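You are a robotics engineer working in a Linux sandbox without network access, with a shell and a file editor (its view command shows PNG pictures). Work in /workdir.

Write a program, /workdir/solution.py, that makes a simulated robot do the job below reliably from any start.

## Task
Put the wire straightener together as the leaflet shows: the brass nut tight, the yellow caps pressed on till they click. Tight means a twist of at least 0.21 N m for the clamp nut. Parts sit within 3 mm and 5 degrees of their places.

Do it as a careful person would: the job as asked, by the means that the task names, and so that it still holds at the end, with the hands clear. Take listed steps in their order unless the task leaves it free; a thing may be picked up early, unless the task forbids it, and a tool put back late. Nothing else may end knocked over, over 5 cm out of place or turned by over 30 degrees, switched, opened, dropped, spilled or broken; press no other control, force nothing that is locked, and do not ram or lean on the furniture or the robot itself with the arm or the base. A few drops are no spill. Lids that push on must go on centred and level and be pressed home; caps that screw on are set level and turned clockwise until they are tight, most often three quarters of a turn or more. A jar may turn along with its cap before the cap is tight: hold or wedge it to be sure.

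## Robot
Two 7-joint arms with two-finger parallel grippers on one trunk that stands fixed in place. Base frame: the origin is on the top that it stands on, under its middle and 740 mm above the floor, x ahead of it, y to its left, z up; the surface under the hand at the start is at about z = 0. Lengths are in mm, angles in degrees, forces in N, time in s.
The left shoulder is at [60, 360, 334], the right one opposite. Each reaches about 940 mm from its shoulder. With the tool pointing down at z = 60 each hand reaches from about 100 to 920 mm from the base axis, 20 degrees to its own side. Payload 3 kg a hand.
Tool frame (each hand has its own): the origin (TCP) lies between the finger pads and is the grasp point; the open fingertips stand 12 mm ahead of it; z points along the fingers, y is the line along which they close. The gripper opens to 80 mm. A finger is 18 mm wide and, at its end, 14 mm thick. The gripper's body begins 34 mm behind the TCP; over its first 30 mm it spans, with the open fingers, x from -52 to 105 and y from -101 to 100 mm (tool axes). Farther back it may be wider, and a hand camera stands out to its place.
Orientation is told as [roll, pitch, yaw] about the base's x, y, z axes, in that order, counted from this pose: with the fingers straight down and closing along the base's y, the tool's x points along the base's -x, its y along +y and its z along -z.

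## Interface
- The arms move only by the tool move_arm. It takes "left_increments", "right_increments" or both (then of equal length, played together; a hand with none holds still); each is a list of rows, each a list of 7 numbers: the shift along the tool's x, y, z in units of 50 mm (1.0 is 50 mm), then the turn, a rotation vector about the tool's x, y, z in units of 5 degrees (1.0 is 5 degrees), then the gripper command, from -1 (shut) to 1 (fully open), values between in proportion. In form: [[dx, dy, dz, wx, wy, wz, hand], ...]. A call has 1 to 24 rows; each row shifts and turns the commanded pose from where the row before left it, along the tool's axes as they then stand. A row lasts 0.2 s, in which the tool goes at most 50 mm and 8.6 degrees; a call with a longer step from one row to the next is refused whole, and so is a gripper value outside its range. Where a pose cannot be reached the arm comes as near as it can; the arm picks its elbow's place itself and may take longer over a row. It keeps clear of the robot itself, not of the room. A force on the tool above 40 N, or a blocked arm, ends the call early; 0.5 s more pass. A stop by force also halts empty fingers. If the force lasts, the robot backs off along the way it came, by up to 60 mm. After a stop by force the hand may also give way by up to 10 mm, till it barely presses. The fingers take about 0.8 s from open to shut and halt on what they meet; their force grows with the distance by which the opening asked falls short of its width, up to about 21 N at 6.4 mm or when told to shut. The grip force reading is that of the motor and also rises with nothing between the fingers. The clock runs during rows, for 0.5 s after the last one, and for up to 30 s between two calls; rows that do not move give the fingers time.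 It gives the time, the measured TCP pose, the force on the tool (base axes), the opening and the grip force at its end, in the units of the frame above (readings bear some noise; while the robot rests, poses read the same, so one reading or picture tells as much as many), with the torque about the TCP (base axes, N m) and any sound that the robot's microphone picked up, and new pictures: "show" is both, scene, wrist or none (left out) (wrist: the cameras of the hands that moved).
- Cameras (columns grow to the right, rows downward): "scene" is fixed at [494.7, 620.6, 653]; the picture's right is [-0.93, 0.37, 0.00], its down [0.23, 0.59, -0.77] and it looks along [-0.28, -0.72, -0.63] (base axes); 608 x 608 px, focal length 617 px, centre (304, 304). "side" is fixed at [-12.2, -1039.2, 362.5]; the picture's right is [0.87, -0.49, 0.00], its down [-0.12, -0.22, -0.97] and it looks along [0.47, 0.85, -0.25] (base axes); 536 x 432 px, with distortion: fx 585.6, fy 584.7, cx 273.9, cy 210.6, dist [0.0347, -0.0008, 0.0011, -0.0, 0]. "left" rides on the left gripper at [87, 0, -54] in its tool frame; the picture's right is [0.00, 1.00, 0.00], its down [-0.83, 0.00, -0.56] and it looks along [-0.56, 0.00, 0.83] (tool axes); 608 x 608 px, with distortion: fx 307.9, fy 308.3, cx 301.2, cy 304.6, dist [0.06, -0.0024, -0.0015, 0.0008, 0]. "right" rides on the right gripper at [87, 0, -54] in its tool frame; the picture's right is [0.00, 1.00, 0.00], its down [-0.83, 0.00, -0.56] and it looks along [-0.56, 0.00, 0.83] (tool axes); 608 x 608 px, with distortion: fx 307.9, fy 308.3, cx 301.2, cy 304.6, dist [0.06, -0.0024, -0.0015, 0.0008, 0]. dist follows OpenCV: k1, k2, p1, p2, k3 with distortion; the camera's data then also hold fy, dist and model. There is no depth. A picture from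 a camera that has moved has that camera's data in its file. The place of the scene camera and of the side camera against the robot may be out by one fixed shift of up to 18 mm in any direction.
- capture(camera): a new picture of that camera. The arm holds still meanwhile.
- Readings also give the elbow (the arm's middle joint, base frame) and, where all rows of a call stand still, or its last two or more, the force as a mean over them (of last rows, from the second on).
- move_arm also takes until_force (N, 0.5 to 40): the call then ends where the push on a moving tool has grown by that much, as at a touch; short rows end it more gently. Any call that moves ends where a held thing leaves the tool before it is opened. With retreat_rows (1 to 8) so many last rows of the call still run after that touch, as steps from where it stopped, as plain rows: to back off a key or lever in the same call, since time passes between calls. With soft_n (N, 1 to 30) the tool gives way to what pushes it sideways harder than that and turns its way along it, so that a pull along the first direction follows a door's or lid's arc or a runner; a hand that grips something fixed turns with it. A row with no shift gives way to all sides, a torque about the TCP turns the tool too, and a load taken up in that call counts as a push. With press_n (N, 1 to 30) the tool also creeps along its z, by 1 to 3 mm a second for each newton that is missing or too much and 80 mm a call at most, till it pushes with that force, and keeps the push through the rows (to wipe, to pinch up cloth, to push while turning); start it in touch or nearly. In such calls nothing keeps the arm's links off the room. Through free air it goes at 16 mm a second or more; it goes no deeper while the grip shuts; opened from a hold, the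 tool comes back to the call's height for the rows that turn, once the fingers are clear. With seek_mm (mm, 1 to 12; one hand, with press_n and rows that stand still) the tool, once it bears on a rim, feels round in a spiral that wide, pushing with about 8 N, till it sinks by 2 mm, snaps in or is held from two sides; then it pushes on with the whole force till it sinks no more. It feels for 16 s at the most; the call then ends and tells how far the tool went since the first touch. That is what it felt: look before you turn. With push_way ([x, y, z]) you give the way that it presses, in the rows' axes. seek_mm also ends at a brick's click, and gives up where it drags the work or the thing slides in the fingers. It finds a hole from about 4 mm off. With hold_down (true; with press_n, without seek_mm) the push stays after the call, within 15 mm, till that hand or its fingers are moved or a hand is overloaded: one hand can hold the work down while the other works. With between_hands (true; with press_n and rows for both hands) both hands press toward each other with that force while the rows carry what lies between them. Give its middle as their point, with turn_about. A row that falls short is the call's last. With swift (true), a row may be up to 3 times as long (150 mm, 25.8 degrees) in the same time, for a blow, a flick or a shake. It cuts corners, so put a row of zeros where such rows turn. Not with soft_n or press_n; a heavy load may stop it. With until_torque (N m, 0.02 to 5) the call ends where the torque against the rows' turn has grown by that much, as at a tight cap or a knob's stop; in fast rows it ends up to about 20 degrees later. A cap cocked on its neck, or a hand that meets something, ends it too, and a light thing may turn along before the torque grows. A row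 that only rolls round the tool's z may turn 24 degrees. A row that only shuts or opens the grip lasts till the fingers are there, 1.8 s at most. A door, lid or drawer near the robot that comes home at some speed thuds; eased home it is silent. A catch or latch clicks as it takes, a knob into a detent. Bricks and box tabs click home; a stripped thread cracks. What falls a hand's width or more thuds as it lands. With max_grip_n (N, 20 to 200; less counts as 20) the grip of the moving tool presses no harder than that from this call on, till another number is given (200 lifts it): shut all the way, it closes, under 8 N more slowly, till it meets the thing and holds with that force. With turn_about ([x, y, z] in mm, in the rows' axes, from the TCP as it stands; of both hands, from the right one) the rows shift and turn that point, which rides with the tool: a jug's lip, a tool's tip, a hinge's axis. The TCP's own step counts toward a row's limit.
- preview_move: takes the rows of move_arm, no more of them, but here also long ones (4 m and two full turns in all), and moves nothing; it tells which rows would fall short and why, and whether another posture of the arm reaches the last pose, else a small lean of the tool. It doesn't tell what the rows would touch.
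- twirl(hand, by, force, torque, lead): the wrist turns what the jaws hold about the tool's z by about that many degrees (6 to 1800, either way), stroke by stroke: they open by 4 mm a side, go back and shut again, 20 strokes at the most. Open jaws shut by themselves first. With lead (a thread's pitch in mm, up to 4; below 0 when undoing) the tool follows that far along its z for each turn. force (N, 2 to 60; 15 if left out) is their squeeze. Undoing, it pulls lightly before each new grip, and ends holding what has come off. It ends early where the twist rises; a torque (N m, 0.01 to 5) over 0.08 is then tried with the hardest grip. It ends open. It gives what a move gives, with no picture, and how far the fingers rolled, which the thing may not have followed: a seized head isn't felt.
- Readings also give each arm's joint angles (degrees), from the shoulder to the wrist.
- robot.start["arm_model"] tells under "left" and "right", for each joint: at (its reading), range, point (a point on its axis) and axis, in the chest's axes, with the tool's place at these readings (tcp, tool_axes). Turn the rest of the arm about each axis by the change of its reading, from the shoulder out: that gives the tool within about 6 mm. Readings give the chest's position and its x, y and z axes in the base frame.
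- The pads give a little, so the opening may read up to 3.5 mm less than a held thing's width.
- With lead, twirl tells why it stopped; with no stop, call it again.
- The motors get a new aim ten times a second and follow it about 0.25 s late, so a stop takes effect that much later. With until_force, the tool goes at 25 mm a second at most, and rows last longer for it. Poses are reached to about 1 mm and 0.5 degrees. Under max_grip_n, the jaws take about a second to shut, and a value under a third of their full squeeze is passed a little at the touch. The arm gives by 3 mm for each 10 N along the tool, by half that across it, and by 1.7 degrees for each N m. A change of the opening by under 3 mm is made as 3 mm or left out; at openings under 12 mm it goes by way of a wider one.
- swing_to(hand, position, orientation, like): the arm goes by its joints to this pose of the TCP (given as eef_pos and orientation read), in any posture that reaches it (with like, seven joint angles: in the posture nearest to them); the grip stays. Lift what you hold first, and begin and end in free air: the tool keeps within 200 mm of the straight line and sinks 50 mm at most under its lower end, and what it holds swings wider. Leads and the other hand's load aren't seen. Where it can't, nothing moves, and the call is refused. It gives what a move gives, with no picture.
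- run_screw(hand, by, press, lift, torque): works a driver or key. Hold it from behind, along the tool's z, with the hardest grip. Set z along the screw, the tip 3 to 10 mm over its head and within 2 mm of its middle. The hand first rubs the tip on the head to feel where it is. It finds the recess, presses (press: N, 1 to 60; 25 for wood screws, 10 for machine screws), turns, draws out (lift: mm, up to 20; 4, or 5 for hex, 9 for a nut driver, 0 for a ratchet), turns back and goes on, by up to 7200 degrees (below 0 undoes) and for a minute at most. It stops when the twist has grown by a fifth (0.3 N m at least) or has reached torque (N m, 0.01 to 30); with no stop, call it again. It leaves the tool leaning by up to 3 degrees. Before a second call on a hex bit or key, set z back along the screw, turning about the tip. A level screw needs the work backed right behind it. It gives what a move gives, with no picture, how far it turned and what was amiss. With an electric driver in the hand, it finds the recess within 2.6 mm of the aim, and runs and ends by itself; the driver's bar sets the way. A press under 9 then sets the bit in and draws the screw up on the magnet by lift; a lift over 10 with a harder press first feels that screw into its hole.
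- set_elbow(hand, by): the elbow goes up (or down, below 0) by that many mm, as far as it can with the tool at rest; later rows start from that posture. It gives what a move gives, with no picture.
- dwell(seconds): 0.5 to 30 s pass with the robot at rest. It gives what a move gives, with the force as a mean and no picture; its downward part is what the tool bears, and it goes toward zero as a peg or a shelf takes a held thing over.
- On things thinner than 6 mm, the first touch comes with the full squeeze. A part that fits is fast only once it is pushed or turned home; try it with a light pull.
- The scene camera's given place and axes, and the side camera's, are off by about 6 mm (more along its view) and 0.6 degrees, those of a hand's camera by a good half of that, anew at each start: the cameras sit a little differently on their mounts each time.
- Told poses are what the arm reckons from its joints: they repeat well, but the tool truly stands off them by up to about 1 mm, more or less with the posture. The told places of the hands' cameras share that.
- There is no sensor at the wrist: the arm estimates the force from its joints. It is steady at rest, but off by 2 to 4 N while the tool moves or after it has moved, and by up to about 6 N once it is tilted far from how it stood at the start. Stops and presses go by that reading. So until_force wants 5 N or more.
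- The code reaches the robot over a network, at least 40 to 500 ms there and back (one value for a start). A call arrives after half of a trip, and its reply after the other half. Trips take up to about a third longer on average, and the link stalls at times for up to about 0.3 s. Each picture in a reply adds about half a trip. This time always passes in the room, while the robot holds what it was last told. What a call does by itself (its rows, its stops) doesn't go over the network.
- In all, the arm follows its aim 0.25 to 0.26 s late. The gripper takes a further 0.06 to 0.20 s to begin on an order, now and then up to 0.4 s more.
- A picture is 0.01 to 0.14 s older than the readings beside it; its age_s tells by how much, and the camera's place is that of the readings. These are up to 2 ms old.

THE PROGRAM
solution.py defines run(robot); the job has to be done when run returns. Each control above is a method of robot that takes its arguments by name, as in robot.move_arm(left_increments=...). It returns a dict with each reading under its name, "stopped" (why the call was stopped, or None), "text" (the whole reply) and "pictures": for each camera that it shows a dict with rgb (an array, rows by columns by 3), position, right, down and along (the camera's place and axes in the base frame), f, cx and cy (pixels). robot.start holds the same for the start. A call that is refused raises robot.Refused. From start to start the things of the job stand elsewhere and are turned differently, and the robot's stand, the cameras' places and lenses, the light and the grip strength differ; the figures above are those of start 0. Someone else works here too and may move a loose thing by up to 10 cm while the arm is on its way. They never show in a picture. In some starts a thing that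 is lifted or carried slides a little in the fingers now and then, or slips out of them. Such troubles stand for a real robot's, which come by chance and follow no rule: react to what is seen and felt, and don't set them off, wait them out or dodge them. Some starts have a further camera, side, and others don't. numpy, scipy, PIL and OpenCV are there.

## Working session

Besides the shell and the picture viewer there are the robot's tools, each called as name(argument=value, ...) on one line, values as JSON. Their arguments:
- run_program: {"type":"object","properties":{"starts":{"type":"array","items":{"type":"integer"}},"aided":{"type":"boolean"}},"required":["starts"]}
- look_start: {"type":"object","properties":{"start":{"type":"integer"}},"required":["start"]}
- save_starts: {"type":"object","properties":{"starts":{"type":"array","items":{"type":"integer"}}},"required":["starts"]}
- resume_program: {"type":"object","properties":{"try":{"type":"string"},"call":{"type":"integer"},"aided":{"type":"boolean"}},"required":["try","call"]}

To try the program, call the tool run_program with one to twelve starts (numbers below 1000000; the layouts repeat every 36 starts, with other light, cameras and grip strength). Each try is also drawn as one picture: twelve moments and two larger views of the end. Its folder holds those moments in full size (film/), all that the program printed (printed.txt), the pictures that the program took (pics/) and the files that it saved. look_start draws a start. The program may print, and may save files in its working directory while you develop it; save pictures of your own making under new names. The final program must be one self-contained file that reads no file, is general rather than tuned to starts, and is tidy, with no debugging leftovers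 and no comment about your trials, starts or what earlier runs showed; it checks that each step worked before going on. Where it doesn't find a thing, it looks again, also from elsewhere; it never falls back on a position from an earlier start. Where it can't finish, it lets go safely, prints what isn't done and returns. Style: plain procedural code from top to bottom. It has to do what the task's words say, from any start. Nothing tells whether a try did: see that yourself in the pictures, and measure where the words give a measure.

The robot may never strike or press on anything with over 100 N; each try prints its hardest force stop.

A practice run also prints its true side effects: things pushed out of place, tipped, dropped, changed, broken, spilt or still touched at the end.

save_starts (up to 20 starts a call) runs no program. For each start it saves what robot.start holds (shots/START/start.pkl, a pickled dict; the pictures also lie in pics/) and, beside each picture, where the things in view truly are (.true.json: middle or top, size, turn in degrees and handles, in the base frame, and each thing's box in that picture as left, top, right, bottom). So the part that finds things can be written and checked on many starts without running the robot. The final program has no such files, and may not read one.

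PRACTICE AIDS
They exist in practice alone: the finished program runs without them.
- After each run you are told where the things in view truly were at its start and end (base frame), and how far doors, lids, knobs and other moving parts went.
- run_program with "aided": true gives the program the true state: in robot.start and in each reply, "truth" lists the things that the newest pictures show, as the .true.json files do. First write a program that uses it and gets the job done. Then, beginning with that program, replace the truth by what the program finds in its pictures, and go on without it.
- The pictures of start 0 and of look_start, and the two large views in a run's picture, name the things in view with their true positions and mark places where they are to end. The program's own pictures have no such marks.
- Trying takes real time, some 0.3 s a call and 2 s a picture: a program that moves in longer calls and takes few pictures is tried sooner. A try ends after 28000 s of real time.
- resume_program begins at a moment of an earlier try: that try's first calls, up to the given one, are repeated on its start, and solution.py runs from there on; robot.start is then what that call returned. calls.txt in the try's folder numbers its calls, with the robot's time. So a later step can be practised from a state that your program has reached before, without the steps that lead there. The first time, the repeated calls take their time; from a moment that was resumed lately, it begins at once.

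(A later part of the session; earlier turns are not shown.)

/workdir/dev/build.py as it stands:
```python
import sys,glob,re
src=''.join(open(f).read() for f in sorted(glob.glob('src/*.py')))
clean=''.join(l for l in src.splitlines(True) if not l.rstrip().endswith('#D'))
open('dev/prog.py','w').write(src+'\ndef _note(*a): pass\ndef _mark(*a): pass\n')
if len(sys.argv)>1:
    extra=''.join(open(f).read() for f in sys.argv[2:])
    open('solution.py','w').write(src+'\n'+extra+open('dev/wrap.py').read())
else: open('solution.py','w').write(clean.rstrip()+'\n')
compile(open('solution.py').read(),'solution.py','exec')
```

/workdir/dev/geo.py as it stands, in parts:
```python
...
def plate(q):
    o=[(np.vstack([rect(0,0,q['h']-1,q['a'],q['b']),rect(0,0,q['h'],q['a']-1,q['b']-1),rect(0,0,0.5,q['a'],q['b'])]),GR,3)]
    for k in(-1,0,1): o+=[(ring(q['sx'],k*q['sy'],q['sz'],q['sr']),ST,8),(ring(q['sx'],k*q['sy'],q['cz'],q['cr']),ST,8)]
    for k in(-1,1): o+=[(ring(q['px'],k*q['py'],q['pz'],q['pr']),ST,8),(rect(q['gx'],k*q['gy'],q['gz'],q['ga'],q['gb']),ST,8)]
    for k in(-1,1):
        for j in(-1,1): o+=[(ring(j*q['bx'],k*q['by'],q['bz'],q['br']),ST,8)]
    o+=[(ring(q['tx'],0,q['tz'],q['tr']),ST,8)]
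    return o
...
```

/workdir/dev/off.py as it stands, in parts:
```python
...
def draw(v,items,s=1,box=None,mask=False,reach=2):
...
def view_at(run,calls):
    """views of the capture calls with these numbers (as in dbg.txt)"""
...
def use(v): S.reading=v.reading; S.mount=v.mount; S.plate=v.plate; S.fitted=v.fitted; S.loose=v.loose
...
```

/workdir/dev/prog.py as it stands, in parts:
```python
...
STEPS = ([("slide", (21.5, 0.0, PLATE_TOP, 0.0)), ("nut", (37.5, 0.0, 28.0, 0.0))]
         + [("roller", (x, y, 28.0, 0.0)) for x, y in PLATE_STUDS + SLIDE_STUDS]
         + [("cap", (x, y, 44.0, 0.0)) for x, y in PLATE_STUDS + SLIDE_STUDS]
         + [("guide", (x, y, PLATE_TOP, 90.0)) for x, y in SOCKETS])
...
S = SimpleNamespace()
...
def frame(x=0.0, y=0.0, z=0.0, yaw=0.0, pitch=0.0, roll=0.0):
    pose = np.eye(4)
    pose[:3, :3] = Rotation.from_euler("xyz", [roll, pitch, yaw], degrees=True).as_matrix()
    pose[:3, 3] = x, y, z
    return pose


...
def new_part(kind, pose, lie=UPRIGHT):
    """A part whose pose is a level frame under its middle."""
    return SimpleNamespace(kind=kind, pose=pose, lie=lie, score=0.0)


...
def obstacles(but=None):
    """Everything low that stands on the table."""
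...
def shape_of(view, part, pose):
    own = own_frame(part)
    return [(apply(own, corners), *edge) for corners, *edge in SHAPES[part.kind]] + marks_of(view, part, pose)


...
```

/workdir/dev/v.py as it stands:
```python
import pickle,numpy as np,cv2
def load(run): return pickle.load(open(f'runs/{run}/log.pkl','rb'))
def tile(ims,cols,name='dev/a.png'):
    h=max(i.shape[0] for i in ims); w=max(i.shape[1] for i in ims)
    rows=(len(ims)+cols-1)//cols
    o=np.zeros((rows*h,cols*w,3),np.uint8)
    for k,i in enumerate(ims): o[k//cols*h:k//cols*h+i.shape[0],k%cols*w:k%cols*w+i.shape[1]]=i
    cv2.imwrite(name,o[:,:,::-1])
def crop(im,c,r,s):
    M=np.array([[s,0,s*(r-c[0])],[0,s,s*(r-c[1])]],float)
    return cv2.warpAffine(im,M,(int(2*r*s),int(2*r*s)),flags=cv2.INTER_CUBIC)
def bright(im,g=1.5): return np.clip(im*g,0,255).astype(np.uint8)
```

run_program(starts=[57,74,76,77,79,72])

```text
start 57: the program ran to its end; ended at 924 s after 633 calls; force stops 0; side effects: none; picture: runs/051_start57/film.png
truly, at the start (base frame, mm): roller slide middle [452.0, -309.0, 19.0], turned -172.0 degrees; grooved roller middle [459.0, 323.0, 8.0], turned -86.0 degrees; grooved roller middle [255.0, 402.0, 8.0], turned 68.0 degrees; grooved roller middle [462.0, 242.0, 8.0], turned -180.0 degrees; grooved roller middle [422.0, 78.0, 8.0], turned 85.0 degrees; grooved roller middle [264.0, 580.0, 8.0], turned -13.0 degrees; wire guide middle [197.0, 187.0, 17.0], turned 49.0 degrees; wire guide middle [410.0, 546.0, 17.0], turned 47.0 degrees; clamp nut middle [481.0, 29.0, 18.0], turned 16.0 degrees; stud cap middle [294.0, -144.0, 8.0], turned 69.0 degrees; stud cap middle [377.0, -187.0, 8.0], turned -14.0 degrees; stud cap middle [478.0,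 111.0, 8.0], turned 56.0 degrees; stud cap middle [427.0, 185.0, 8.0], turned -58.0 degrees; stud cap middle [215.0, 133.0, 8.0], turned -31.0 degrees; leaflet middle [630.0, 85.0, 133.0], turned -87.0 degrees
truly, at the end (base frame, mm): roller slide middle [290.0, 130.0, 30.0], turned 3.0 degrees; grooved roller middle [459.0, 323.0, 8.0], turned -86.0 degrees; grooved roller middle [255.0, 402.0, 8.0], turned 68.0 degrees; grooved roller middle [462.0, 242.0, 8.0], turned -180.0 degrees; grooved roller middle [321.0, -60.0, 8.0], turned -36.0 degrees; grooved roller middle [264.0, 580.0, 8.0], turned -13.0 degrees; wire guide middle [240.0, -60.0, 17.0], turned 116.0 degrees; wire guide middle [410.0, 546.0, 17.0], turned 47.0 degrees; clamp nut middle [481.0, 29.0, 18.0], turned 16.0 degrees; stud cap middle [294.0, -144.0, 8.0], turned 69.0 degrees; stud cap middle [377.0, -187.0, 8.0], turned -14.0 degrees; stud cap middle [478.0, 111.0, 8.0], turned 56.0 degrees; stud cap middle [400.0, -60.0, 8.0], turned 2.0 degrees; stud cap middle [359.0, -121.0, 8.0], turned 179.0 degrees
 633   924 Not done: the slide could not be fitted; 14 parts are not in place. real 699 s, cpu 73 s

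start 74: the program ran to its end; ended at 226 s after 186 calls; force stops 0; side effects: none; picture: runs/051_start74/film.png
truly, at the start (base frame, mm): roller slide middle [276.0, -403.0, 19.0], turned -33.0 degrees; grooved roller middle [301.0, 245.0, 8.0], turned -139.0 degrees; grooved roller middle [259.0, 448.0, 8.0], turned 167.0 degrees; grooved roller middle [457.0, 359.0, 8.0], turned -23.0 degrees; grooved roller middle [449.0, 221.0, 8.0], turned -158.0 degrees; grooved roller middle [213.0, 162.0, 8.0], turned -70.0 degrees; wire guide middle [419.0, 494.0, 17.0], turned 115.0 degrees; wire guide middle [265.0, 386.0, 17.0], turned 105.0 degrees; clamp nut middle [243.0, -151.0, 18.0], turned -87.0 degrees; stud cap middle [160.0, -247.0, 8.0], turned 150.0 degrees; stud cap middle [423.0, -97.0, 8.0], turned -64.0 degrees; stud cap middle [434.0, -179.0, 8.0], turned -74.0 degrees; stud cap middle [264.0, -279.0, 8.0], turned -8.0 degrees; stud cap middle [211.0, -25.0, 8.0], turned -141.0 degrees; leaflet middle [643.0, 128.0, 133.0], turned -90.0 degrees; leaflet middle [921.0, 50.0, 133.0], turned 90.0 degrees
truly, at the end (base frame, mm): roller slide middle [342.0, 50.0, 44.0], turned -90.0 degrees; grooved roller middle [301.0, 245.0, 8.0], turned -139.0 degrees; grooved roller middle [259.0, 448.0, 8.0], turned 167.0 degrees; grooved roller middle [457.0, 359.0, 8.0], turned -23.0 degrees; grooved roller middle [449.0, 221.0, 8.0], turned -158.0 degrees; grooved roller middle [213.0, 162.0, 8.0], turned -70.0 degrees; wire guide middle [419.0, 494.0, 17.0], turned 115.0 degrees; wire guide middle [265.0, 386.0, 17.0], turned 105.0 degrees; clamp nut middle [243.0, -151.0, 18.0], turned -87.0 degrees; stud cap middle [160.0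, -247.0, 8.0], turned 150.0 degrees; stud cap middle [423.0, -97.0, 8.0], turned -64.0 degrees; stud cap middle [434.0, -179.0, 8.0], turned -74.0 degrees; stud cap middle [264.0, -279.0, 8.0], turned -8.0 degrees; stud cap middle [211.0, -25.0, 8.0], turned -141.0 degrees
 186   226 Not done: the slide could not be fitted; 14 parts are not in place. real 183 s, cpu 19 s

start 76: the program ran to its end; ended at 1275 s after 805 calls; force stops 1, the hardest at 40 N; side effects: none; picture: runs/051_start76/film.png
truly, at the start (base frame, mm): roller slide middle [298.0, -389.0, 19.0], turned -111.0 degrees; grooved roller middle [230.0, 86.0, 8.0], turned -128.0 degrees; grooved roller middle [424.0, 58.0, 8.0], turned -19.0 degrees; grooved roller middle [174.0, 245.0, 8.0], turned 139.0 degrees; grooved roller middle [370.0, 130.0, 8.0], turned 164.0 degrees; grooved roller middle [511.0, 188.0, 8.0], turned -68.0 degrees; wire guide middle [363.0, 40.0, 17.0], turned -130.0 degrees; wire guide middle [272.0, 218.0, 17.0], turned 144.0 degrees; clamp nut middle [482.0, -544.0, 18.0], turned -136.0 degrees; stud cap middle [172.0, -168.0, 8.0], turned -26.0 degrees; stud cap middle [466.0, -412.0, 8.0], turned -26.0 degrees; stud cap middle [171.0, -217.0, 8.0], turned 24.0 degrees; stud cap middle [404.0, -142.0, 8.0], turned 80.0 degrees; stud cap middle [443.0, -92.0, 8.0], turned 151.0 degrees; leaflet middle [612.0, -132.0, 133.0], turned -89.0 degrees
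truly, at the end (base frame, mm): roller slide middle [344.0, -149.0, 35.0], turned -91.0 degrees; grooved roller middle [327.0, -181.0, 36.0], turned 155.0 degrees; grooved roller middle [291.0, -150.0, 36.0], turned 5.0 degrees; grooved roller middle [328.0, -117.0, 36.0], turned 31.0 degrees; grooved roller middle [291.0, -86.0, 36.0], turned 134.0 degrees; grooved roller middle [291.0, -214.0, 36.0], turned -174.0 degrees; wire guide middle [309.0, -268.0, 33.0], turned -91.0 degrees; wire guide middle [309.0, -32.0, 33.0], turned 89.0 degrees; clamp nut middle [360.0, -150.0, 46.0], turned -44.0 degrees; stud cap middle [291.0, -214.0, 52.0], turned 4.0 degrees; stud cap middle [327.0, -117.0, 52.0], turned -26.0 degrees; stud cap middle [327.0, -181.0, 52.0], turned 53.0 degrees; stud cap middle [291.0, -86.0, 52.0], turned 19.0 degrees; stud cap middle [291.0, -150.0, 52.0], turned 106.0 degrees
 805  1275 Not done: the guide could not be fitted; 1 parts are not in place. real 1006 s, cpu 52 s

start 77: the program ran to its end; ended at 1294 s after 858 calls; force stops 0; side effects: none; picture: runs/051_start77/film.png
truly, at the start (base frame, mm): roller slide middle [593.0, -212.0, 19.0], turned 122.0 degrees; grooved roller middle [117.0, 193.0, 8.0], turned 177.0 degrees; grooved roller middle [360.0, 397.0, 8.0], turned 165.0 degrees; grooved roller middle [342.0, 248.0, 8.0], turned 1.0 degrees; grooved roller middle [419.0, 122.0, 8.0], turned 62.0 degrees; grooved roller middle [416.0, 56.0, 8.0], turned -81.0 degrees; wire guide middle [197.0, 161.0, 17.0], turned 160.0 degrees; wire guide middle [286.0, 327.0, 17.0], turned 106.0 degrees; clamp nut middle [226.0, -58.0, 18.0], turned 149.0 degrees; stud cap middle [105.0, -177.0,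 8.0], turned 144.0 degrees; stud cap middle [245.0, -308.0, 8.0], turned -148.0 degrees; stud cap middle [390.0, -425.0, 8.0], turned 166.0 degrees; stud cap middle [319.0, -207.0, 8.0], turned -154.0 degrees; stud cap middle [410.0, -33.0, 8.0], turned -27.0 degrees; leaflet middle [606.0, 92.0, 133.0], turned -79.0 degrees; leaflet middle [921.0, 50.0, 133.0], turned 90.0 degrees
truly, at the end (base frame, mm): roller slide middle [344.0, 50.0, 35.0], turned -90.0 degrees; grooved roller middle [327.0, 82.0, 36.0], turned 101.0 degrees; grooved roller middle [327.0, 18.0, 36.0], turned -130.0 degrees; grooved roller middle [291.0, -14.0, 36.0], turned 1.0 degrees; grooved roller middle [291.0, 50.0, 36.0], turned 47.0 degrees; grooved roller middle [291.0, 114.0, 36.0], turned -22.0 degrees; wire guide middle [309.0, -68.0, 33.0], turned 90.0 degrees; wire guide middle [309.0, 168.0, 33.0], turned 90.0 degrees; clamp nut middle [360.0, 50.0, 46.0], turned 77.0 degrees; stud cap middle [327.0, 82.0, 52.0], turned -171.0 degrees; stud cap middle [291.0, 50.0, 52.0], turned -12.0 degrees; stud cap middle [327.0, 18.0, 52.0], turned -119.0 degrees; stud cap middle [291.0, 114.0, 52.0], turned -56.0 degrees; stud cap middle [291.0, -14.0, 52.0], turned 32.0 degrees
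 855  1294 The wire straightener is assembled. real 1054 s, cpu 79 s

start 79: the program ran to its end; ended at 1704 s after 1309 calls; force stops 1, the hardest at 40 N; side effects: none; picture: runs/051_start79/film.png
truly, at the start (base frame, mm): roller slide middle [239.0, -258.0, 19.0], turned -64.0 degrees; grooved roller middle [477.0, 212.0, 8.0], turned 100.0 degrees; grooved roller middle [202.0, 303.0, 8.0], turned 45.0 degrees; grooved roller middle [305.0, 414.0, 8.0], turned -157.0 degrees; grooved roller middle [356.0, 270.0, 8.0], turned 31.0 degrees; grooved roller middle [422.0, 396.0, 8.0], turned 94.0 degrees; wire guide middle [274.0, 350.0, 17.0], turned 168.0 degrees; wire guide middle [476.0, 304.0, 17.0], turned 26.0 degrees; clamp nut middle [455.0, -120.0, 18.0], turned -123.0 degrees; stud cap middle [199.0, 0.0, 8.0], turned -34.0 degrees; stud cap middle [469.0, -250.0, 8.0], turned -122.0 degrees; stud cap middle [396.0, -194.0, 8.0], turned 30.0 degrees; stud cap middle [226.0, 46.0, 8.0], turned -76.0 degrees; stud cap middle [346.0, -302.0, 8.0], turned -74.0 degrees; leaflet middle [624.0, 64.0, 133.0], turned -92.0 degrees; leaflet middle [921.0, 50.0, 133.0], turned 90.0 degrees
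truly, at the end (base frame, mm): roller slide middle [326.0, 53.0, 44.0], turned -91.0 degrees; grooved roller middle [477.0, 212.0, 8.0], turned 100.0 degrees; grooved roller middle [202.0, 303.0, 8.0], turned 45.0 degrees; grooved roller middle [305.0, 414.0, 8.0], turned -157.0 degrees; grooved roller middle [356.0, 270.0, 8.0], turned 31.0 degrees; grooved roller middle [422.0, 396.0, 8.0], turned 94.0 degrees; wire guide middle [274.0, 350.0, 17.0], turned 168.0 degrees; wire guide middle [476.0, 304.0, 17.0], turned 26.0 degrees; clamp nut middle [455.0, -120.0, 18.0], turned -123.0 degrees; stud cap middle [199.0, 0.0, 8.0], turned -34.0 degrees; stud cap middle [469.0, -250.0, 8.0], turned -122.0 degrees; stud cap middle [396.0, -194.0, 8.0], turned 30.0 degrees; stud cap middle [440.0, 40.0, 8.0], turned 117.0 degrees; stud cap middle [346.0, -302.0, 8.0], turned -74.0 degrees
1309  1704 Not done: the slide could not be fitted; 14 parts are not in place. real 1222 s, cpu 123 s

start 72: the program ran to its end; ended at 1276 s after 757 calls; force stops 0; side effects: none; picture: runs/051_start72/film.png
truly, at the start (base frame, mm): roller slide middle [430.0, -232.0, 19.0], turned 74.0 degrees; grooved roller middle [537.0, 161.0, 8.0], turned 81.0 degrees; grooved roller middle [331.0, 87.0, 8.0], turned 162.0 degrees; grooved roller middle [193.0, 83.0, 8.0], turned 0.0 degrees; grooved roller middle [422.0, -111.0, 8.0], turned -137.0 degrees; grooved roller middle [100.0, 224.0, 8.0], turned 165.0 degrees; wire guide middle [473.0, 61.0, 17.0], turned 113.0 degrees; wire guide middle [416.0, 129.0, 17.0], turned -56.0 degrees; clamp nut middle [539.0, -542.0, 18.0], turned 120.0 degrees; stud cap middle [255.0, -291.0, 8.0], turned 123.0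 degrees; stud cap middle [254.0, -469.0, 8.0], turned -88.0 degrees; stud cap middle [402.0, -352.0, 8.0], turned -22.0 degrees; stud cap middle [335.0, -403.0, 8.0], turned 162.0 degrees; stud cap middle [218.0, -191.0, 8.0], turned 41.0 degrees; leaflet middle [616.0, -140.0, 133.0], turned -91.0 degrees
truly, at the end (base frame, mm): roller slide middle [344.0, -100.0, 35.0], turned -90.0 degrees; grooved roller middle [291.0, -164.0, 36.0], turned -9.0 degrees; grooved roller middle [291.0, -36.0, 36.0], turned 172.0 degrees; grooved roller middle [327.0, -132.0, 36.0], turned -76.0 degrees; grooved roller middle [291.0, -100.0, 36.0], turned 17.0 degrees; grooved roller middle [327.0, -69.0, 36.0], turned 63.0 degrees; wire guide middle [309.0, 18.0, 33.0], turned 90.0 degrees; wire guide middle [309.0, -218.0, 33.0], turned -90.0 degrees; clamp nut middle [360.0, -100.0, 46.0], turned -164.0 degrees; stud cap middle [291.0, -36.0, 52.0], turned -174.0 degrees; stud cap middle [327.0, -133.0, 52.0], turned 15.0 degrees; stud cap middle [291.0, -164.0, 52.0], turned -22.0 degrees; stud cap middle [327.0, -69.0, 52.0], turned -93.0 degrees; stud cap middle [291.0, -100.0, 52.0], turned -19.0 degrees
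 757  1276 Not done: the guide could not be fitted; 1 parts are not in place. real 1053 s, cpu 80 s
```

```bash
cd /workdir && for s in 76 72; do echo == $s; grep -A9 "DROP guide" runs/051_start$s/dbg.txt | cut -c1-150; done; echo; for s in 74; do echo == $s; grep -A25 "DROP" runs/051_start$s/dbg.txt | cut -c1-150; done; for s in 57 79; do echo == $s; grep -A28 "DROP" runs/051_start$s/dbg.txt | cut -c1-150; done
```

```text
== 76
 504   870   DROP guide 17
 509   876   LOST guide [ 308. -267.  108.] 0.0
 513   881     plate 0.42 [ 0.1 -0.3  0.7  0.3 -0.3  0.1]
 513   881     seen guide 0.42 [-0.1 -0.  -1.1]
 518   890     pushed guide 15 -0.2 [-3.5, 6.5, 15.0]
 522   894     plate 0.41 [ 0.3 -0.6  0.6  0.4 -0.3  0. ]
 522   894     seen guide 0.56 [ 0.1 -0.  -0.6]
 522   894   plan guide (0, 0) right 31 [273. 218.   0.] lean 0 w 16 40 z 30 
 530   906     relocate guide (0, 0) 0.91 [ 0.8 -1.2 -0.1 -0.4]
 532   910     relocate guide (0, 0) 0.85 [ 0.3  0.3 -0.3  0. ]
--
 539   920   DROP guide 19
 544   926   LOST guide [309. -32. 108.] 0.0
 548   930     plate 0.44 [ 0.8 -0.2  1.  -0.  -0.1  0.2]
 548   930     seen guide 0.37 [ 0.   0.  -0.9]
 579   969     looked round 6 {'guide': 1}
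 579   969     suspect guide [312. -99.  18.] 1.4
 609  1008     looked round 6 {'guide': 1}
 609  1008     stray guide [ 390. -163.   -0.] -91 [-62.  91.] 0.26
 609  1008   plan guide stray left 375 [ 390. -163.   -0.] lean 0 w 34 58 z 32 [320.  60.]
 619  1029     grip 0.0 25.8
== 72
 683  1160   DROP guide 15
 688  1168   LOST guide [308.  18. 108.] 0.0
 692  1172     plate 0.52 [-0.8  0.1  0.4 -0.  -0.1 -0.1]
 692  1172     seen guide 0.29 [0.3 0.  4.7]
 723  1212     looked round 6 {'guide': 1}
 723  1212     suspect guide [306. -66.  13.] 2.2
 754  1252     looked round 6 {'guide': 1}
 754  1252     stray guide [303. -71.  15.] -103 [66. 93.] 0.33
 754  1252   no plan
 754  1252   no plan

== 74
 113   137   DROP slide 31
 118   143   LOST slide [326.  50. 106.] 0.0
 122   147     plate 0.63 [0.1 0.1 0.7 0.  0.2 0.4]
 122   147     seen slide 0.44 [ 0.9  0.1 12.2]
 153   183     looked round 6 {'slide': 1}
 153   183     suspect slide [343.  49.  18.] 6.0
 183   218     looked round 6 {'slide': 1}
 183   218     stray slide [345.  50.  15.] 12 [ 12. 166.] 0.88
 183   218   no plan
 183   218   no plan
 186   226 Not done: the slide could not be fitted; 14 parts are not in place.
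== 57
  88   124   DROP slide 33
  93   131   LOST slide [327. 150. 106.] 0.0
  97   135     plate 0.65 [-0.2  0.1 -0.2 -0.   0.  -0. ]
  97   135     seen slide 0.07 [-0.   0.  -1.9]
 128   180     looked round 6 {'slide': 1, 'guide': 1}
 128   180     suspect slide [332. 143.  17.] 5.7
 158   223     looked round 6 {'slide': 1}
 158   223     stray slide [333. 143.  11.] 8 [-177.  158.] 0.78
 158   223   plan roller (0, 0) left 166 [421.  79.   0.] lean 0 w 40 64 z 14 [322. -57.]
 167   242     relocate roller (0, 0) 0.9 [ 0.3  0.1 -0.3  0. ]
 169   246     relocate roller (0, 0) 0.97 [ 0.  -0.2  0.2  0. ]
 171   250     grip 39.4 40.7
 177   259     in hand 0.92 [-0.   0.3  0.1 -0.  -0.  -0. ] 39.4
 179   265       ! stopped in row 7 (left hand): the force on the tool changed by as much as was asked; the commanded pose now li []
 179   265     put -0.2 -0.1
 210   306     looked round 6 {'slide': 1}
 220   319     looked round 2 {'slide': 1}
 220   319     found roller (0, 0) [320. -60.   0.] 0 0.89
 220   319     suspect slide [331. 142.  17.] 3.9
 251   362     looked round 6 {'slide': 1}
 251   362     stray slide [332. 142.  14.] 5 [180. 156.] 0.82
 251   362   plan cap (0, 0) right 169 [427. 185.   0.] lean 0 w 22 46 z 16 [400. -60.]
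 259   378     relocate cap (0, 0) 1.0 [-0.9 -0.  -0.2  0. ]
 261   382     relocate cap (0, 0) 1.0 [-0.  -0.4 -0.2  0. ]
 263   386     grip 20.9 41.1
 268   392     in hand 1.0 [-0.  -0.1 -0.2 -0.  -0.  -0. ] 20.9
 270   398       ! stopped in row 5 (right hand): the force on the tool changed by as much as was asked; the commanded pose now l []
 270   398     put -0.7 0.2
 301   440     looked round 6 {'slide': 1}
== 79
  87   112   DROP slide 31
  92   118   LOST slide [327.  50. 107.] 0.0
  96   122     plate 0.69 [ 0.   0.   0.2 -0.   0.  -0.1]
  96   122     seen slide 0.21 [0.1 0.  2.9]
 126   158     looked round 6 {'slide': 1}
 126   158     suspect slide [343.  50.  16.] 6.0
 156   195     looked round 6 {'slide': 1}
 156   195     stray slide [345.  50.  15.] -1 [179. 159.] 0.82
 156   195   plan cap (0, 0) right 171 [226.  45.   0.] lean 0 w 22 46 z 16 [437.  42.]
 164   211     relocate cap (0, 0) 0.98 [-0.7  1.4 -0.1  0. ]
 166   214     relocate cap (0, 0) 1.0 [-0.2  0.  -0.   0. ]
 168   218     grip 21.3 25.4
 176   228     in hand 0.67 [-0.  -0.1 -0.2 -0.  -0.   0. ] 21.3
 178   233       ! stopped in row 5 (right hand): the force on the tool changed by as much as was asked; the commanded pose now l []
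 178   233     put -0.3 0.2
 209   271     looked round 6 {'slide': 1}
 219   283     looked round 2 {'slide': 1}
 219   283     found cap (0, 0) [440.  41.   0.] 0 0.87
 219   283     suspect slide [343.  51.  13.] 7.0
 249   320     looked round 6 {'slide': 1}
 249   320     stray slide [343.  50.  16.] 180 [-179.   16.] 0.81
 249   320   plan cap (0, 0) left 167 [439.  41.   0.] lean 0 w 22 46 z 16 [443.  42.]
 257   335     relocate cap (0, 0) 1.0 [ 0.4 -1.   0.2  0. ]
 259   338     relocate cap (0, 0) 1.0 [-0.6  0.1  0.4  0. ]
 261   342     grip 21.1 25.9
 265   346     in hand 1.0 [-0.  -0.2  0.2 -0.  -0.  -0. ] 21.1
 267   351       ! stopped in row 6 (left hand): the force on the tool changed by as much as was asked; the commanded pose now li []
 267   351     put 0.1 -0.2
 301   393     looked round 6 {'slide': 1}
```

```bash
cd /workdir && for s in 76 72 77; do echo == $s; grep -A5 "DROP" runs/051_start$s/dbg.txt | grep -v "plate \|LOST" | cut -c1-110; done; cat dev/off.py
```

```text
== 76
  88   121   DROP slide 38
  97   132     seen slide 0.76 [ 0.1 -0.2  0.3]
 102   141     pushed slide 15 0.1 [-3.6, 5.3, 14.5]
--
 214   458   DROP roller 37
 223   469     seen roller 0.83 [ 0.1  0.  -0.5]
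 228   478     pushed roller 15 -0.3 [-2.9, 3.3, 14.1]
--
 315   605   DROP roller 32
 324   616     seen roller 0.89 [ 0.2  0.7 -0.1]
 329   625     pushed roller 15 0.3 [-4.6, -3.6, 13.1]
--
 371   683   DROP cap 15
 380   694     seen cap 1.0 [-0.1 -0.   1. ]
 385   703     pushed cap 15 1.1 [-2.2, 4.7, 13.5]
--
 433   773   DROP cap 17
 442   783     seen cap 0.93 [-0.6  0.2  0.9]
 447   792     pushed cap 15 1.1 [-2.3, 7.4, 15.0]
--
 504   870   DROP guide 17
 513   881     seen guide 0.42 [-0.1 -0.  -1.1]
 518   890     pushed guide 15 -0.2 [-3.5, 6.5, 15.0]
--
 539   920   DROP guide 19
 548   930     seen guide 0.37 [ 0.   0.  -0.9]
 579   969     looked round 6 {'guide': 1}
 579   969     suspect guide [312. -99.  18.] 1.4
== 72
  90   126   DROP slide 36
  99   137     seen slide 0.81 [-0.2 -0.   0.1]
 104   147     pushed slide 15 -0.2 [-0.9, 7.2, 14.9]
--
 198   434   DROP roller 33
 207   446     seen roller 0.92 [-0.3 -0.1 -0.7]
 212   455     pushed roller 15 -0.1 [-1.3, 3.5, 16.1]
--
 246   501   DROP roller 33
 255   511     seen roller 0.09 [ 0.1 -0.1  9.3]
 287   555     looked round 6 {'roller': 1}
 287   555     suspect roller [ 288. -101.   43.] 4.7
--
 379   696   DROP roller 41
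 388   706     seen roller 0.96 [ 0.  -0.2 -0.4]
 393   716     pushed roller 15 -0.2 [-1.6, 2.9, 14.8]
--
 556   969   DROP cap 24
 565   980     seen cap 0.79 [-0.2 -0.2  4.3]
 570   989       !  ['heard: snap']
 570   989     pushed cap 15 0.4 [-3.4, 5.7, 14.9]
--
 683  1160   DROP guide 15
 692  1172     seen guide 0.29 [0.3 0.  4.7]
 723  1212     looked round 6 {'guide': 1}
 723  1212     suspect guide [306. -66.  13.] 2.2
== 77
 136   170   DROP slide 36
 145   180     seen slide 0.91 [0.  0.2 0.3]
 150   189     pushed slide 15 0.2 [-2.1, -4.7, 13.4]
--
 398   666   DROP roller 33
 407   675     seen roller 0.89 [-0.  -0.1  0. ]
 412   684     pushed roller 15 0.5 [-3.3, -6.8, 16.3]
--
 451   748   DROP roller 34
 460   758     seen roller 0.95 [ 0.3  0.2 -0.5]
 465   767     pushed roller 15 0.1 [-3.4, 1.5, 15.3]
--
 537   869   DROP cap 22
 546   879     seen cap 1.0 [-0.2 -0.1  1.3]
 551   888     pushed cap 15 1.9 [1.6, -3.7, 13.5]
--
 582   930   DROP cap 20
 591   940     seen cap 0.34 [-0.1 -0.1  5.8]
 620   974     looked round 6 {'cap': 1}
 620   974     suspect cap [294.  46.  41.] 6.5
--
 719  1110   DROP cap 21
 728  1121     seen cap 1.0 [-0.1 -0.1  1.8]
 733  1130     pushed cap 15 2.1 [-1.4, -5.4, 15.6]
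--
 812  1238   DROP guide 27
 821  1248     seen guide 0.81 [ 0.1 -0.  -0.3]
 826  1256     pushed guide 15 0.5 [-2.6, -3.2, 15.8]
import sys; sys.path.insert(0,'dev')
import pickle, glob, json, time
from v import *
from prog import *
import prog
np.set_printoptions(precision=2,suppress=True,linewidth=170)
class Fake:
    pass
def unpng(p):
    q=dict(p); q['rgb']=cv2.imdecode(p['png'],1); return q
def setup(run):
    L=load(run); st=dict(L[0][2]); st['pictures']={}
    for h in HANDS:
        j=json.load(open(f'runs/{run}/pics/000_{h}.json')); st['pictures'][h]=j
    R=Fake(); R.start=st; begin(R); return L,R
def views(run):
    L,R=setup(run); out=[]; notes=[]
    for i,(name,kw,r) in enumerate(L[1:],1):
        if name=='note': notes.append(kw); continue
        if name=='capture':
            h=kw['camera']
            if h not in HANDS: continue
            R.capture=lambda camera,r=r:{'pictures':{camera:unpng(r['pictures'][camera])}}
            v=look(h); v.i=i; v.reading=S.reading; v.notes=notes; notes=[]; out.append(v)
        elif isinstance(r,dict) and 'left_eef_pos' in r: S.reading=r
    return out
def truth(run):
    n=int(run.split('start')[1])%36
    return pickle.load(open('dev/lay.pkl','rb'))[n]
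def img(v,mask=False):
    im=np.clip(v.rgb,0,255).astype(np.uint8).copy()
    if mask:
        c,_=cv2.findContours(v.hidden,cv2.RETR_LIST,cv2.CHAIN_APPROX_NONE); cv2.drawContours(im,c,-1,(255,0,0),1)
    return im
def draw(v,items,s=1,box=None,mask=False,reach=2):
    im=img(v,mask); U=[]
    if s!=1: im=cv2.resize(im,None,fx=s,fy=s,interpolation=cv2.INTER_CUBIC)
    for shape,pose in items:
        if isinstance(shape,str): shape=SHAPES[shape]
        P,N,E=find_edges(v,shape,pose,reach); u=project(v,apply(pose,P)); U.append(u)
        ok=np.abs(((u-E)*N).sum(1))<1
        for z,o in zip((u+.5)*s,ok): cv2.circle(im,(int(z[0]),int(z[1])),0 if s<3 else 1,(0,255,0) if o else (255,0,255),-1)
    if box:
        c=np.vstack(U).mean(0) if len(np.vstack(U)) else np.array([304,304]); x,y=np.clip(c-box,0,608-2*box).astype(int)*s; im=im[y:y+2*box*s,x:x+2*box*s]
    return im
NAME={'roller slide':'slide','grooved roller':'roller','wire guide':'guide','clamp nut':'nut','stud cap':'cap'}
def tparts(run):
    return [SimpleNamespace(kind=NAME[t['name']],pose=frame(t['centre'][0],t['centre'][1],0,t['yaw']+90*(NAME[t['name']]=='slide'))) for t in truth(run)['things'] if t['name'] in NAME]
def tleaf(run):
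    t=[t for t in truth(run)['things'] if t['name']=='leaflet'][0]
    return frame(*t['centre'][:2],0,t['yaw']+90)@frame(-96.5)
def xyy(p): return None if p is None else np.r_[p[:3,3],yaw_of(p)].round(1)
def state(run,label):
    m=[l[1] for l in load(run) if l[0]=='note' and l[1][0]=='state' and l[1][1]==label][0]
    d=pickle.loads(m[3]); vars(S).update(d); return m[2]
def rviews(run,parent,label):
    """views of a resumed run"""
    L,R=setup('013_start0'); state(parent,label); L=load(run); out=[]
    for i,(name,kw,r) in enumerate(L[1:],1):
        if name=='capture' and kw['camera'] in HANDS:
            R.capture=lambda camera,r=r:{'pictures':{camera:unpng(r['pictures'][camera])}}
            v=look(kw['camera']); v.i=i; v.reading=S.reading; out.append(v)
        elif isinstance(r,dict) and 'left_eef_pos' in r: S.reading=r
    return out
def view_at(run,calls):
    """views of the capture calls with these numbers (as in dbg.txt)"""
    L,R=setup(run); n=0; out={}
    for name,kw,r in L[1:]:
        if name=='note':
            if kw[0]=='state': vars(S).update({k:v for k,v in pickle.loads(kw[3]).items() if k!='reading'})
            continue
        if isinstance(r,str): continue
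        n+=1
        if name=='capture':
            if n in calls and kw['camera'] in HANDS:
                R.capture=lambda camera,r=r:{'pictures':{camera:unpng(r['pictures'][camera])}}
                v=look(kw['camera']); v.reading=S.reading; v.mount=dict(S.mount); v.plate=S.plate; v.fitted=list(S.fitted); v.loose=list(S.loose); out[n]=v
        elif 'left_eef_pos' in r: S.reading=r
        if n>=max(calls): break
    return [out[c] for c in calls]
def use(v): S.reading=v.reading; S.mount=v.mount; S.plate=v.plate; S.fitted=v.fitted; S.loose=v.loose
def rview_all(run,parent):
    """all views of a resumed run, numbered as in dbg.txt, with the state of the parent's survey"""
    L,R=setup(parent); state(parent,'step0'); S.wariness=2
    for p in S.loose: p.lie=UPRIGHT
    n=0; out={}
    for name,kw,r in load(run)[1:]:
        if name=='note' or isinstance(r,str): continue
        n+=1
        if name=='capture' and kw['camera'] in HANDS:
            R.capture=lambda camera,r=r:{'pictures':{camera:unpng(r['pictures'][camera])}}
            v=look(kw['camera']); v.reading=S.reading; out[n]=v
        elif 'left_eef_pos' in r: S.reading=r
    return out
```

```bash
cd /workdir && for r in 024 025 029 034 035 046; do grep -H "LOST" runs/${r}_start*/dbg.txt 2>/dev/null | sed 's/runs\///; s/\/dbg.txt//' | cut -c1-90; done; cat dev/v.py | head -40
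```

```text
024_start11: 186   536   LOST roller [468. 524.  83.] 0.0
024_start11: 442   971   LOST cap [337.  22.  98.] 0.0
024_start2: 203   456   LOST roller [301. 244.  86.] 0.0
025_start13: 190   429   LOST roller [126. 114.  90.] 0.0
025_start13: 286   579   LOST roller [380. -80.  85.] 0.0
025_start14: 195   740   LOST roller [378. 120.  92.] 0.0
025_start14: 338   960   LOST cap [ 488. -382.   82.] 0.0
025_start14: 449  1132   LOST guide [217. 145. 108.] 0.0
025_start18: 240   476   LOST roller [235. 248.  92.] 21.4
025_start22: 308   661   LOST cap [ 284. -230.   98.] 0.0
029_start24: 100   180   LOST slide [ 445. -233.  108.] 9.6
029_start24: 191   528   LOST roller [422. 154.  91.] 1.2
029_start24: 253   644   LOST roller [554. 235.  92.] 16.7
029_start31: 249   560   LOST roller [330. 418.  88.] 0.0
029_start33: 230   540   LOST roller [218.  10.  84.] 2.7
029_start33: 251   573   LOST roller [220.  10.  93.] 6.8
029_start33: 325   690   LOST roller [452. 326.  93.] 0.0
034_start52: 175   438   LOST roller [243.  80.  94.] 0.0
034_start52: 393   786   LOST cap [ 216. -140.   94.] 0.0
034_start53: 318   762   LOST roller [382. 259.  86.] 0.0
034_start55: 159   385   LOST roller [232.  21.  85.] 0.0
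034_start55: 284   584   LOST roller [234. 479.  74.] 0.0
034_start55: 423   785   LOST cap [ 439. -201.   95.] 0.0
034_start58: 250   538   LOST roller [231. 329.  92.] 0.0
034_start62: 247   512   LOST roller [119. 181.  92.] 0.0
034_start62: 351   670   LOST cap [ 300. -192.   96.] 0.0
035_start53:  83   137   LOST slide [420. -70. 106.] 0.0
035_start60: 235   717   LOST nut [379. -25.  71.] 0.0
035_start60: 321   830   LOST nut [373. -57.  76.] 0.0
035_start60: 397   931   LOST nut [359. -48. 105.] 0.0
035_start60: 469  1027   LOST nut [358. -49.  76.] 0.0
035_start60: 547  1131   LOST nut [360. -50.  76.] 0.0
035_start60: 625  1236   LOST nut [358. -49.  76.] 0.0
035_start60: 708  1344   LOST nut [378. -32.  64.] 0.0
035_start60: 798  1462   LOST nut [375. -36.  90.] 0.0
035_start60: 870  1553   LOST nut [356. -38.  83.] 0.0
035_start60: 949  1656   LOST nut [372. -48.  76.] 0.0
035_start60:1034  1765   LOST nut [381. -35.  69.] 0.0
035_start60:1119  1871   LOST nut [365. -34.  67.] 26.6
035_start60:1207  1984   LOST nut [368. -26.  91.] 0.0
035_start64:  83   108   LOST slide [455. -51.  94.] 0.0
035_start64: 469   800   LOST guide [432.  71. 108.] 0.0
035_start68: 187   435   LOST roller [225. 144.  92.] 0.0
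035_start68: 320   634   LOST roller [340.  40.  85.] 0.0
035_start70: 363   725   LOST roller [401. 217. 103.] 0.0
035_start71: 209   465   LOST roller [363. 241.  97.] 0.0
035_start72: 156   421   LOST roller [535. 160.  92.] 0.0
035_start72: 180   458   LOST roller [448.  40.  94.] 0.0
046_start53: 395   824   LOST roller [190.  17.  93.] 0.0
046_start60: 298   518   LOST roller [554. 226. 126.] 0.0
046_start60: 540   830   LOST guide [258. 334.  94.] 0.0
046_start73: 249   506   LOST roller [302. 390.  91.] 0.0
046_start73: 531   929   LOST guide [248. 341. 107.] 0.0
046_start78: 601  1112   LOST guide [259. 218. 108.] 0.0
046_start79: 460   742   LOST guide [473. 218. 109.] 0.0
import pickle,numpy as np,cv2
def load(run): return pickle.load(open(f'runs/{run}/log.pkl','rb'))
def tile(ims,cols,name='dev/a.png'):
    h=max(i.shape[0] for i in ims); w=max(i.shape[1] for i in ims)
    rows=(len(ims)+cols-1)//cols
    o=np.zeros((rows*h,cols*w,3),np.uint8)
    for k,i in enumerate(ims): o[k//cols*h:k//cols*h+i.shape[0],k%cols*w:k%cols*w+i.shape[1]]=i
    cv2.imwrite(name,o[:,:,::-1])
def crop(im,c,r,s):
    M=np.array([[s,0,s*(r-c[0])],[0,s,s*(r-c[1])]],float)
    return cv2.warpAffine(im,M,(int(2*r*s),int(2*r*s)),flags=cv2.INTER_CUBIC)
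def bright(im,g=1.5): return np.clip(im*g,0,255).astype(np.uint8)
```

```bash
cd /workdir && export OMP_NUM_THREADS=1 && cat > dev/t40.py <<'EOF'
from off import *
ims=[]
for run,c,kind,k in (('051_start72',692,'guide',13),('051_start76',548,'guide',13),('051_start74',122,'slide',0),('051_start57',97,'slide',0),('051_start79',96,'slide',0),('051_start77',591,'cap',8)):
    v=view_at(run,[c])[0]; use(v)
    seat=S.plate@frame(*STEPS[len(S.fitted)][1]); v.screens=obstacles()
    ims.append(cv2.resize(draw(v,[(shape_of(v,new_part(kind,seat),seat),seat)],s=2,box=90 if kind!='slide' else 160),(400,400)))
cv2.imwrite('/tmp/a.png',np.vstack([np.hstack(ims[:3]),np.hstack(ims[3:])])[...,::-1])
EOF
cd /workdir && python3 dev/build.py >/dev/null; PYTHONPATH=dev python3 dev/t40.py
```

```text
Traceback (most recent call last):
  File "/workdir/dev/t40.py", line 1, in <module>
    from off import *
  File "/workdir/dev/off.py", line 3, in <module>
    from v import *
  File "/workdir/dev/v.py", line 1, in <module>
    import pickle,numpy as np,cv2
ModuleNotFoundError: No module named 'cv2'
```

View /tmp/a.png

```text
The path /tmp/a.png does not exist. Please provide a valid path.
```

```bash
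cd /workdir && export OMP_NUM_THREADS=1 && python3 dev/t40.py
```

```text
(no output)
```

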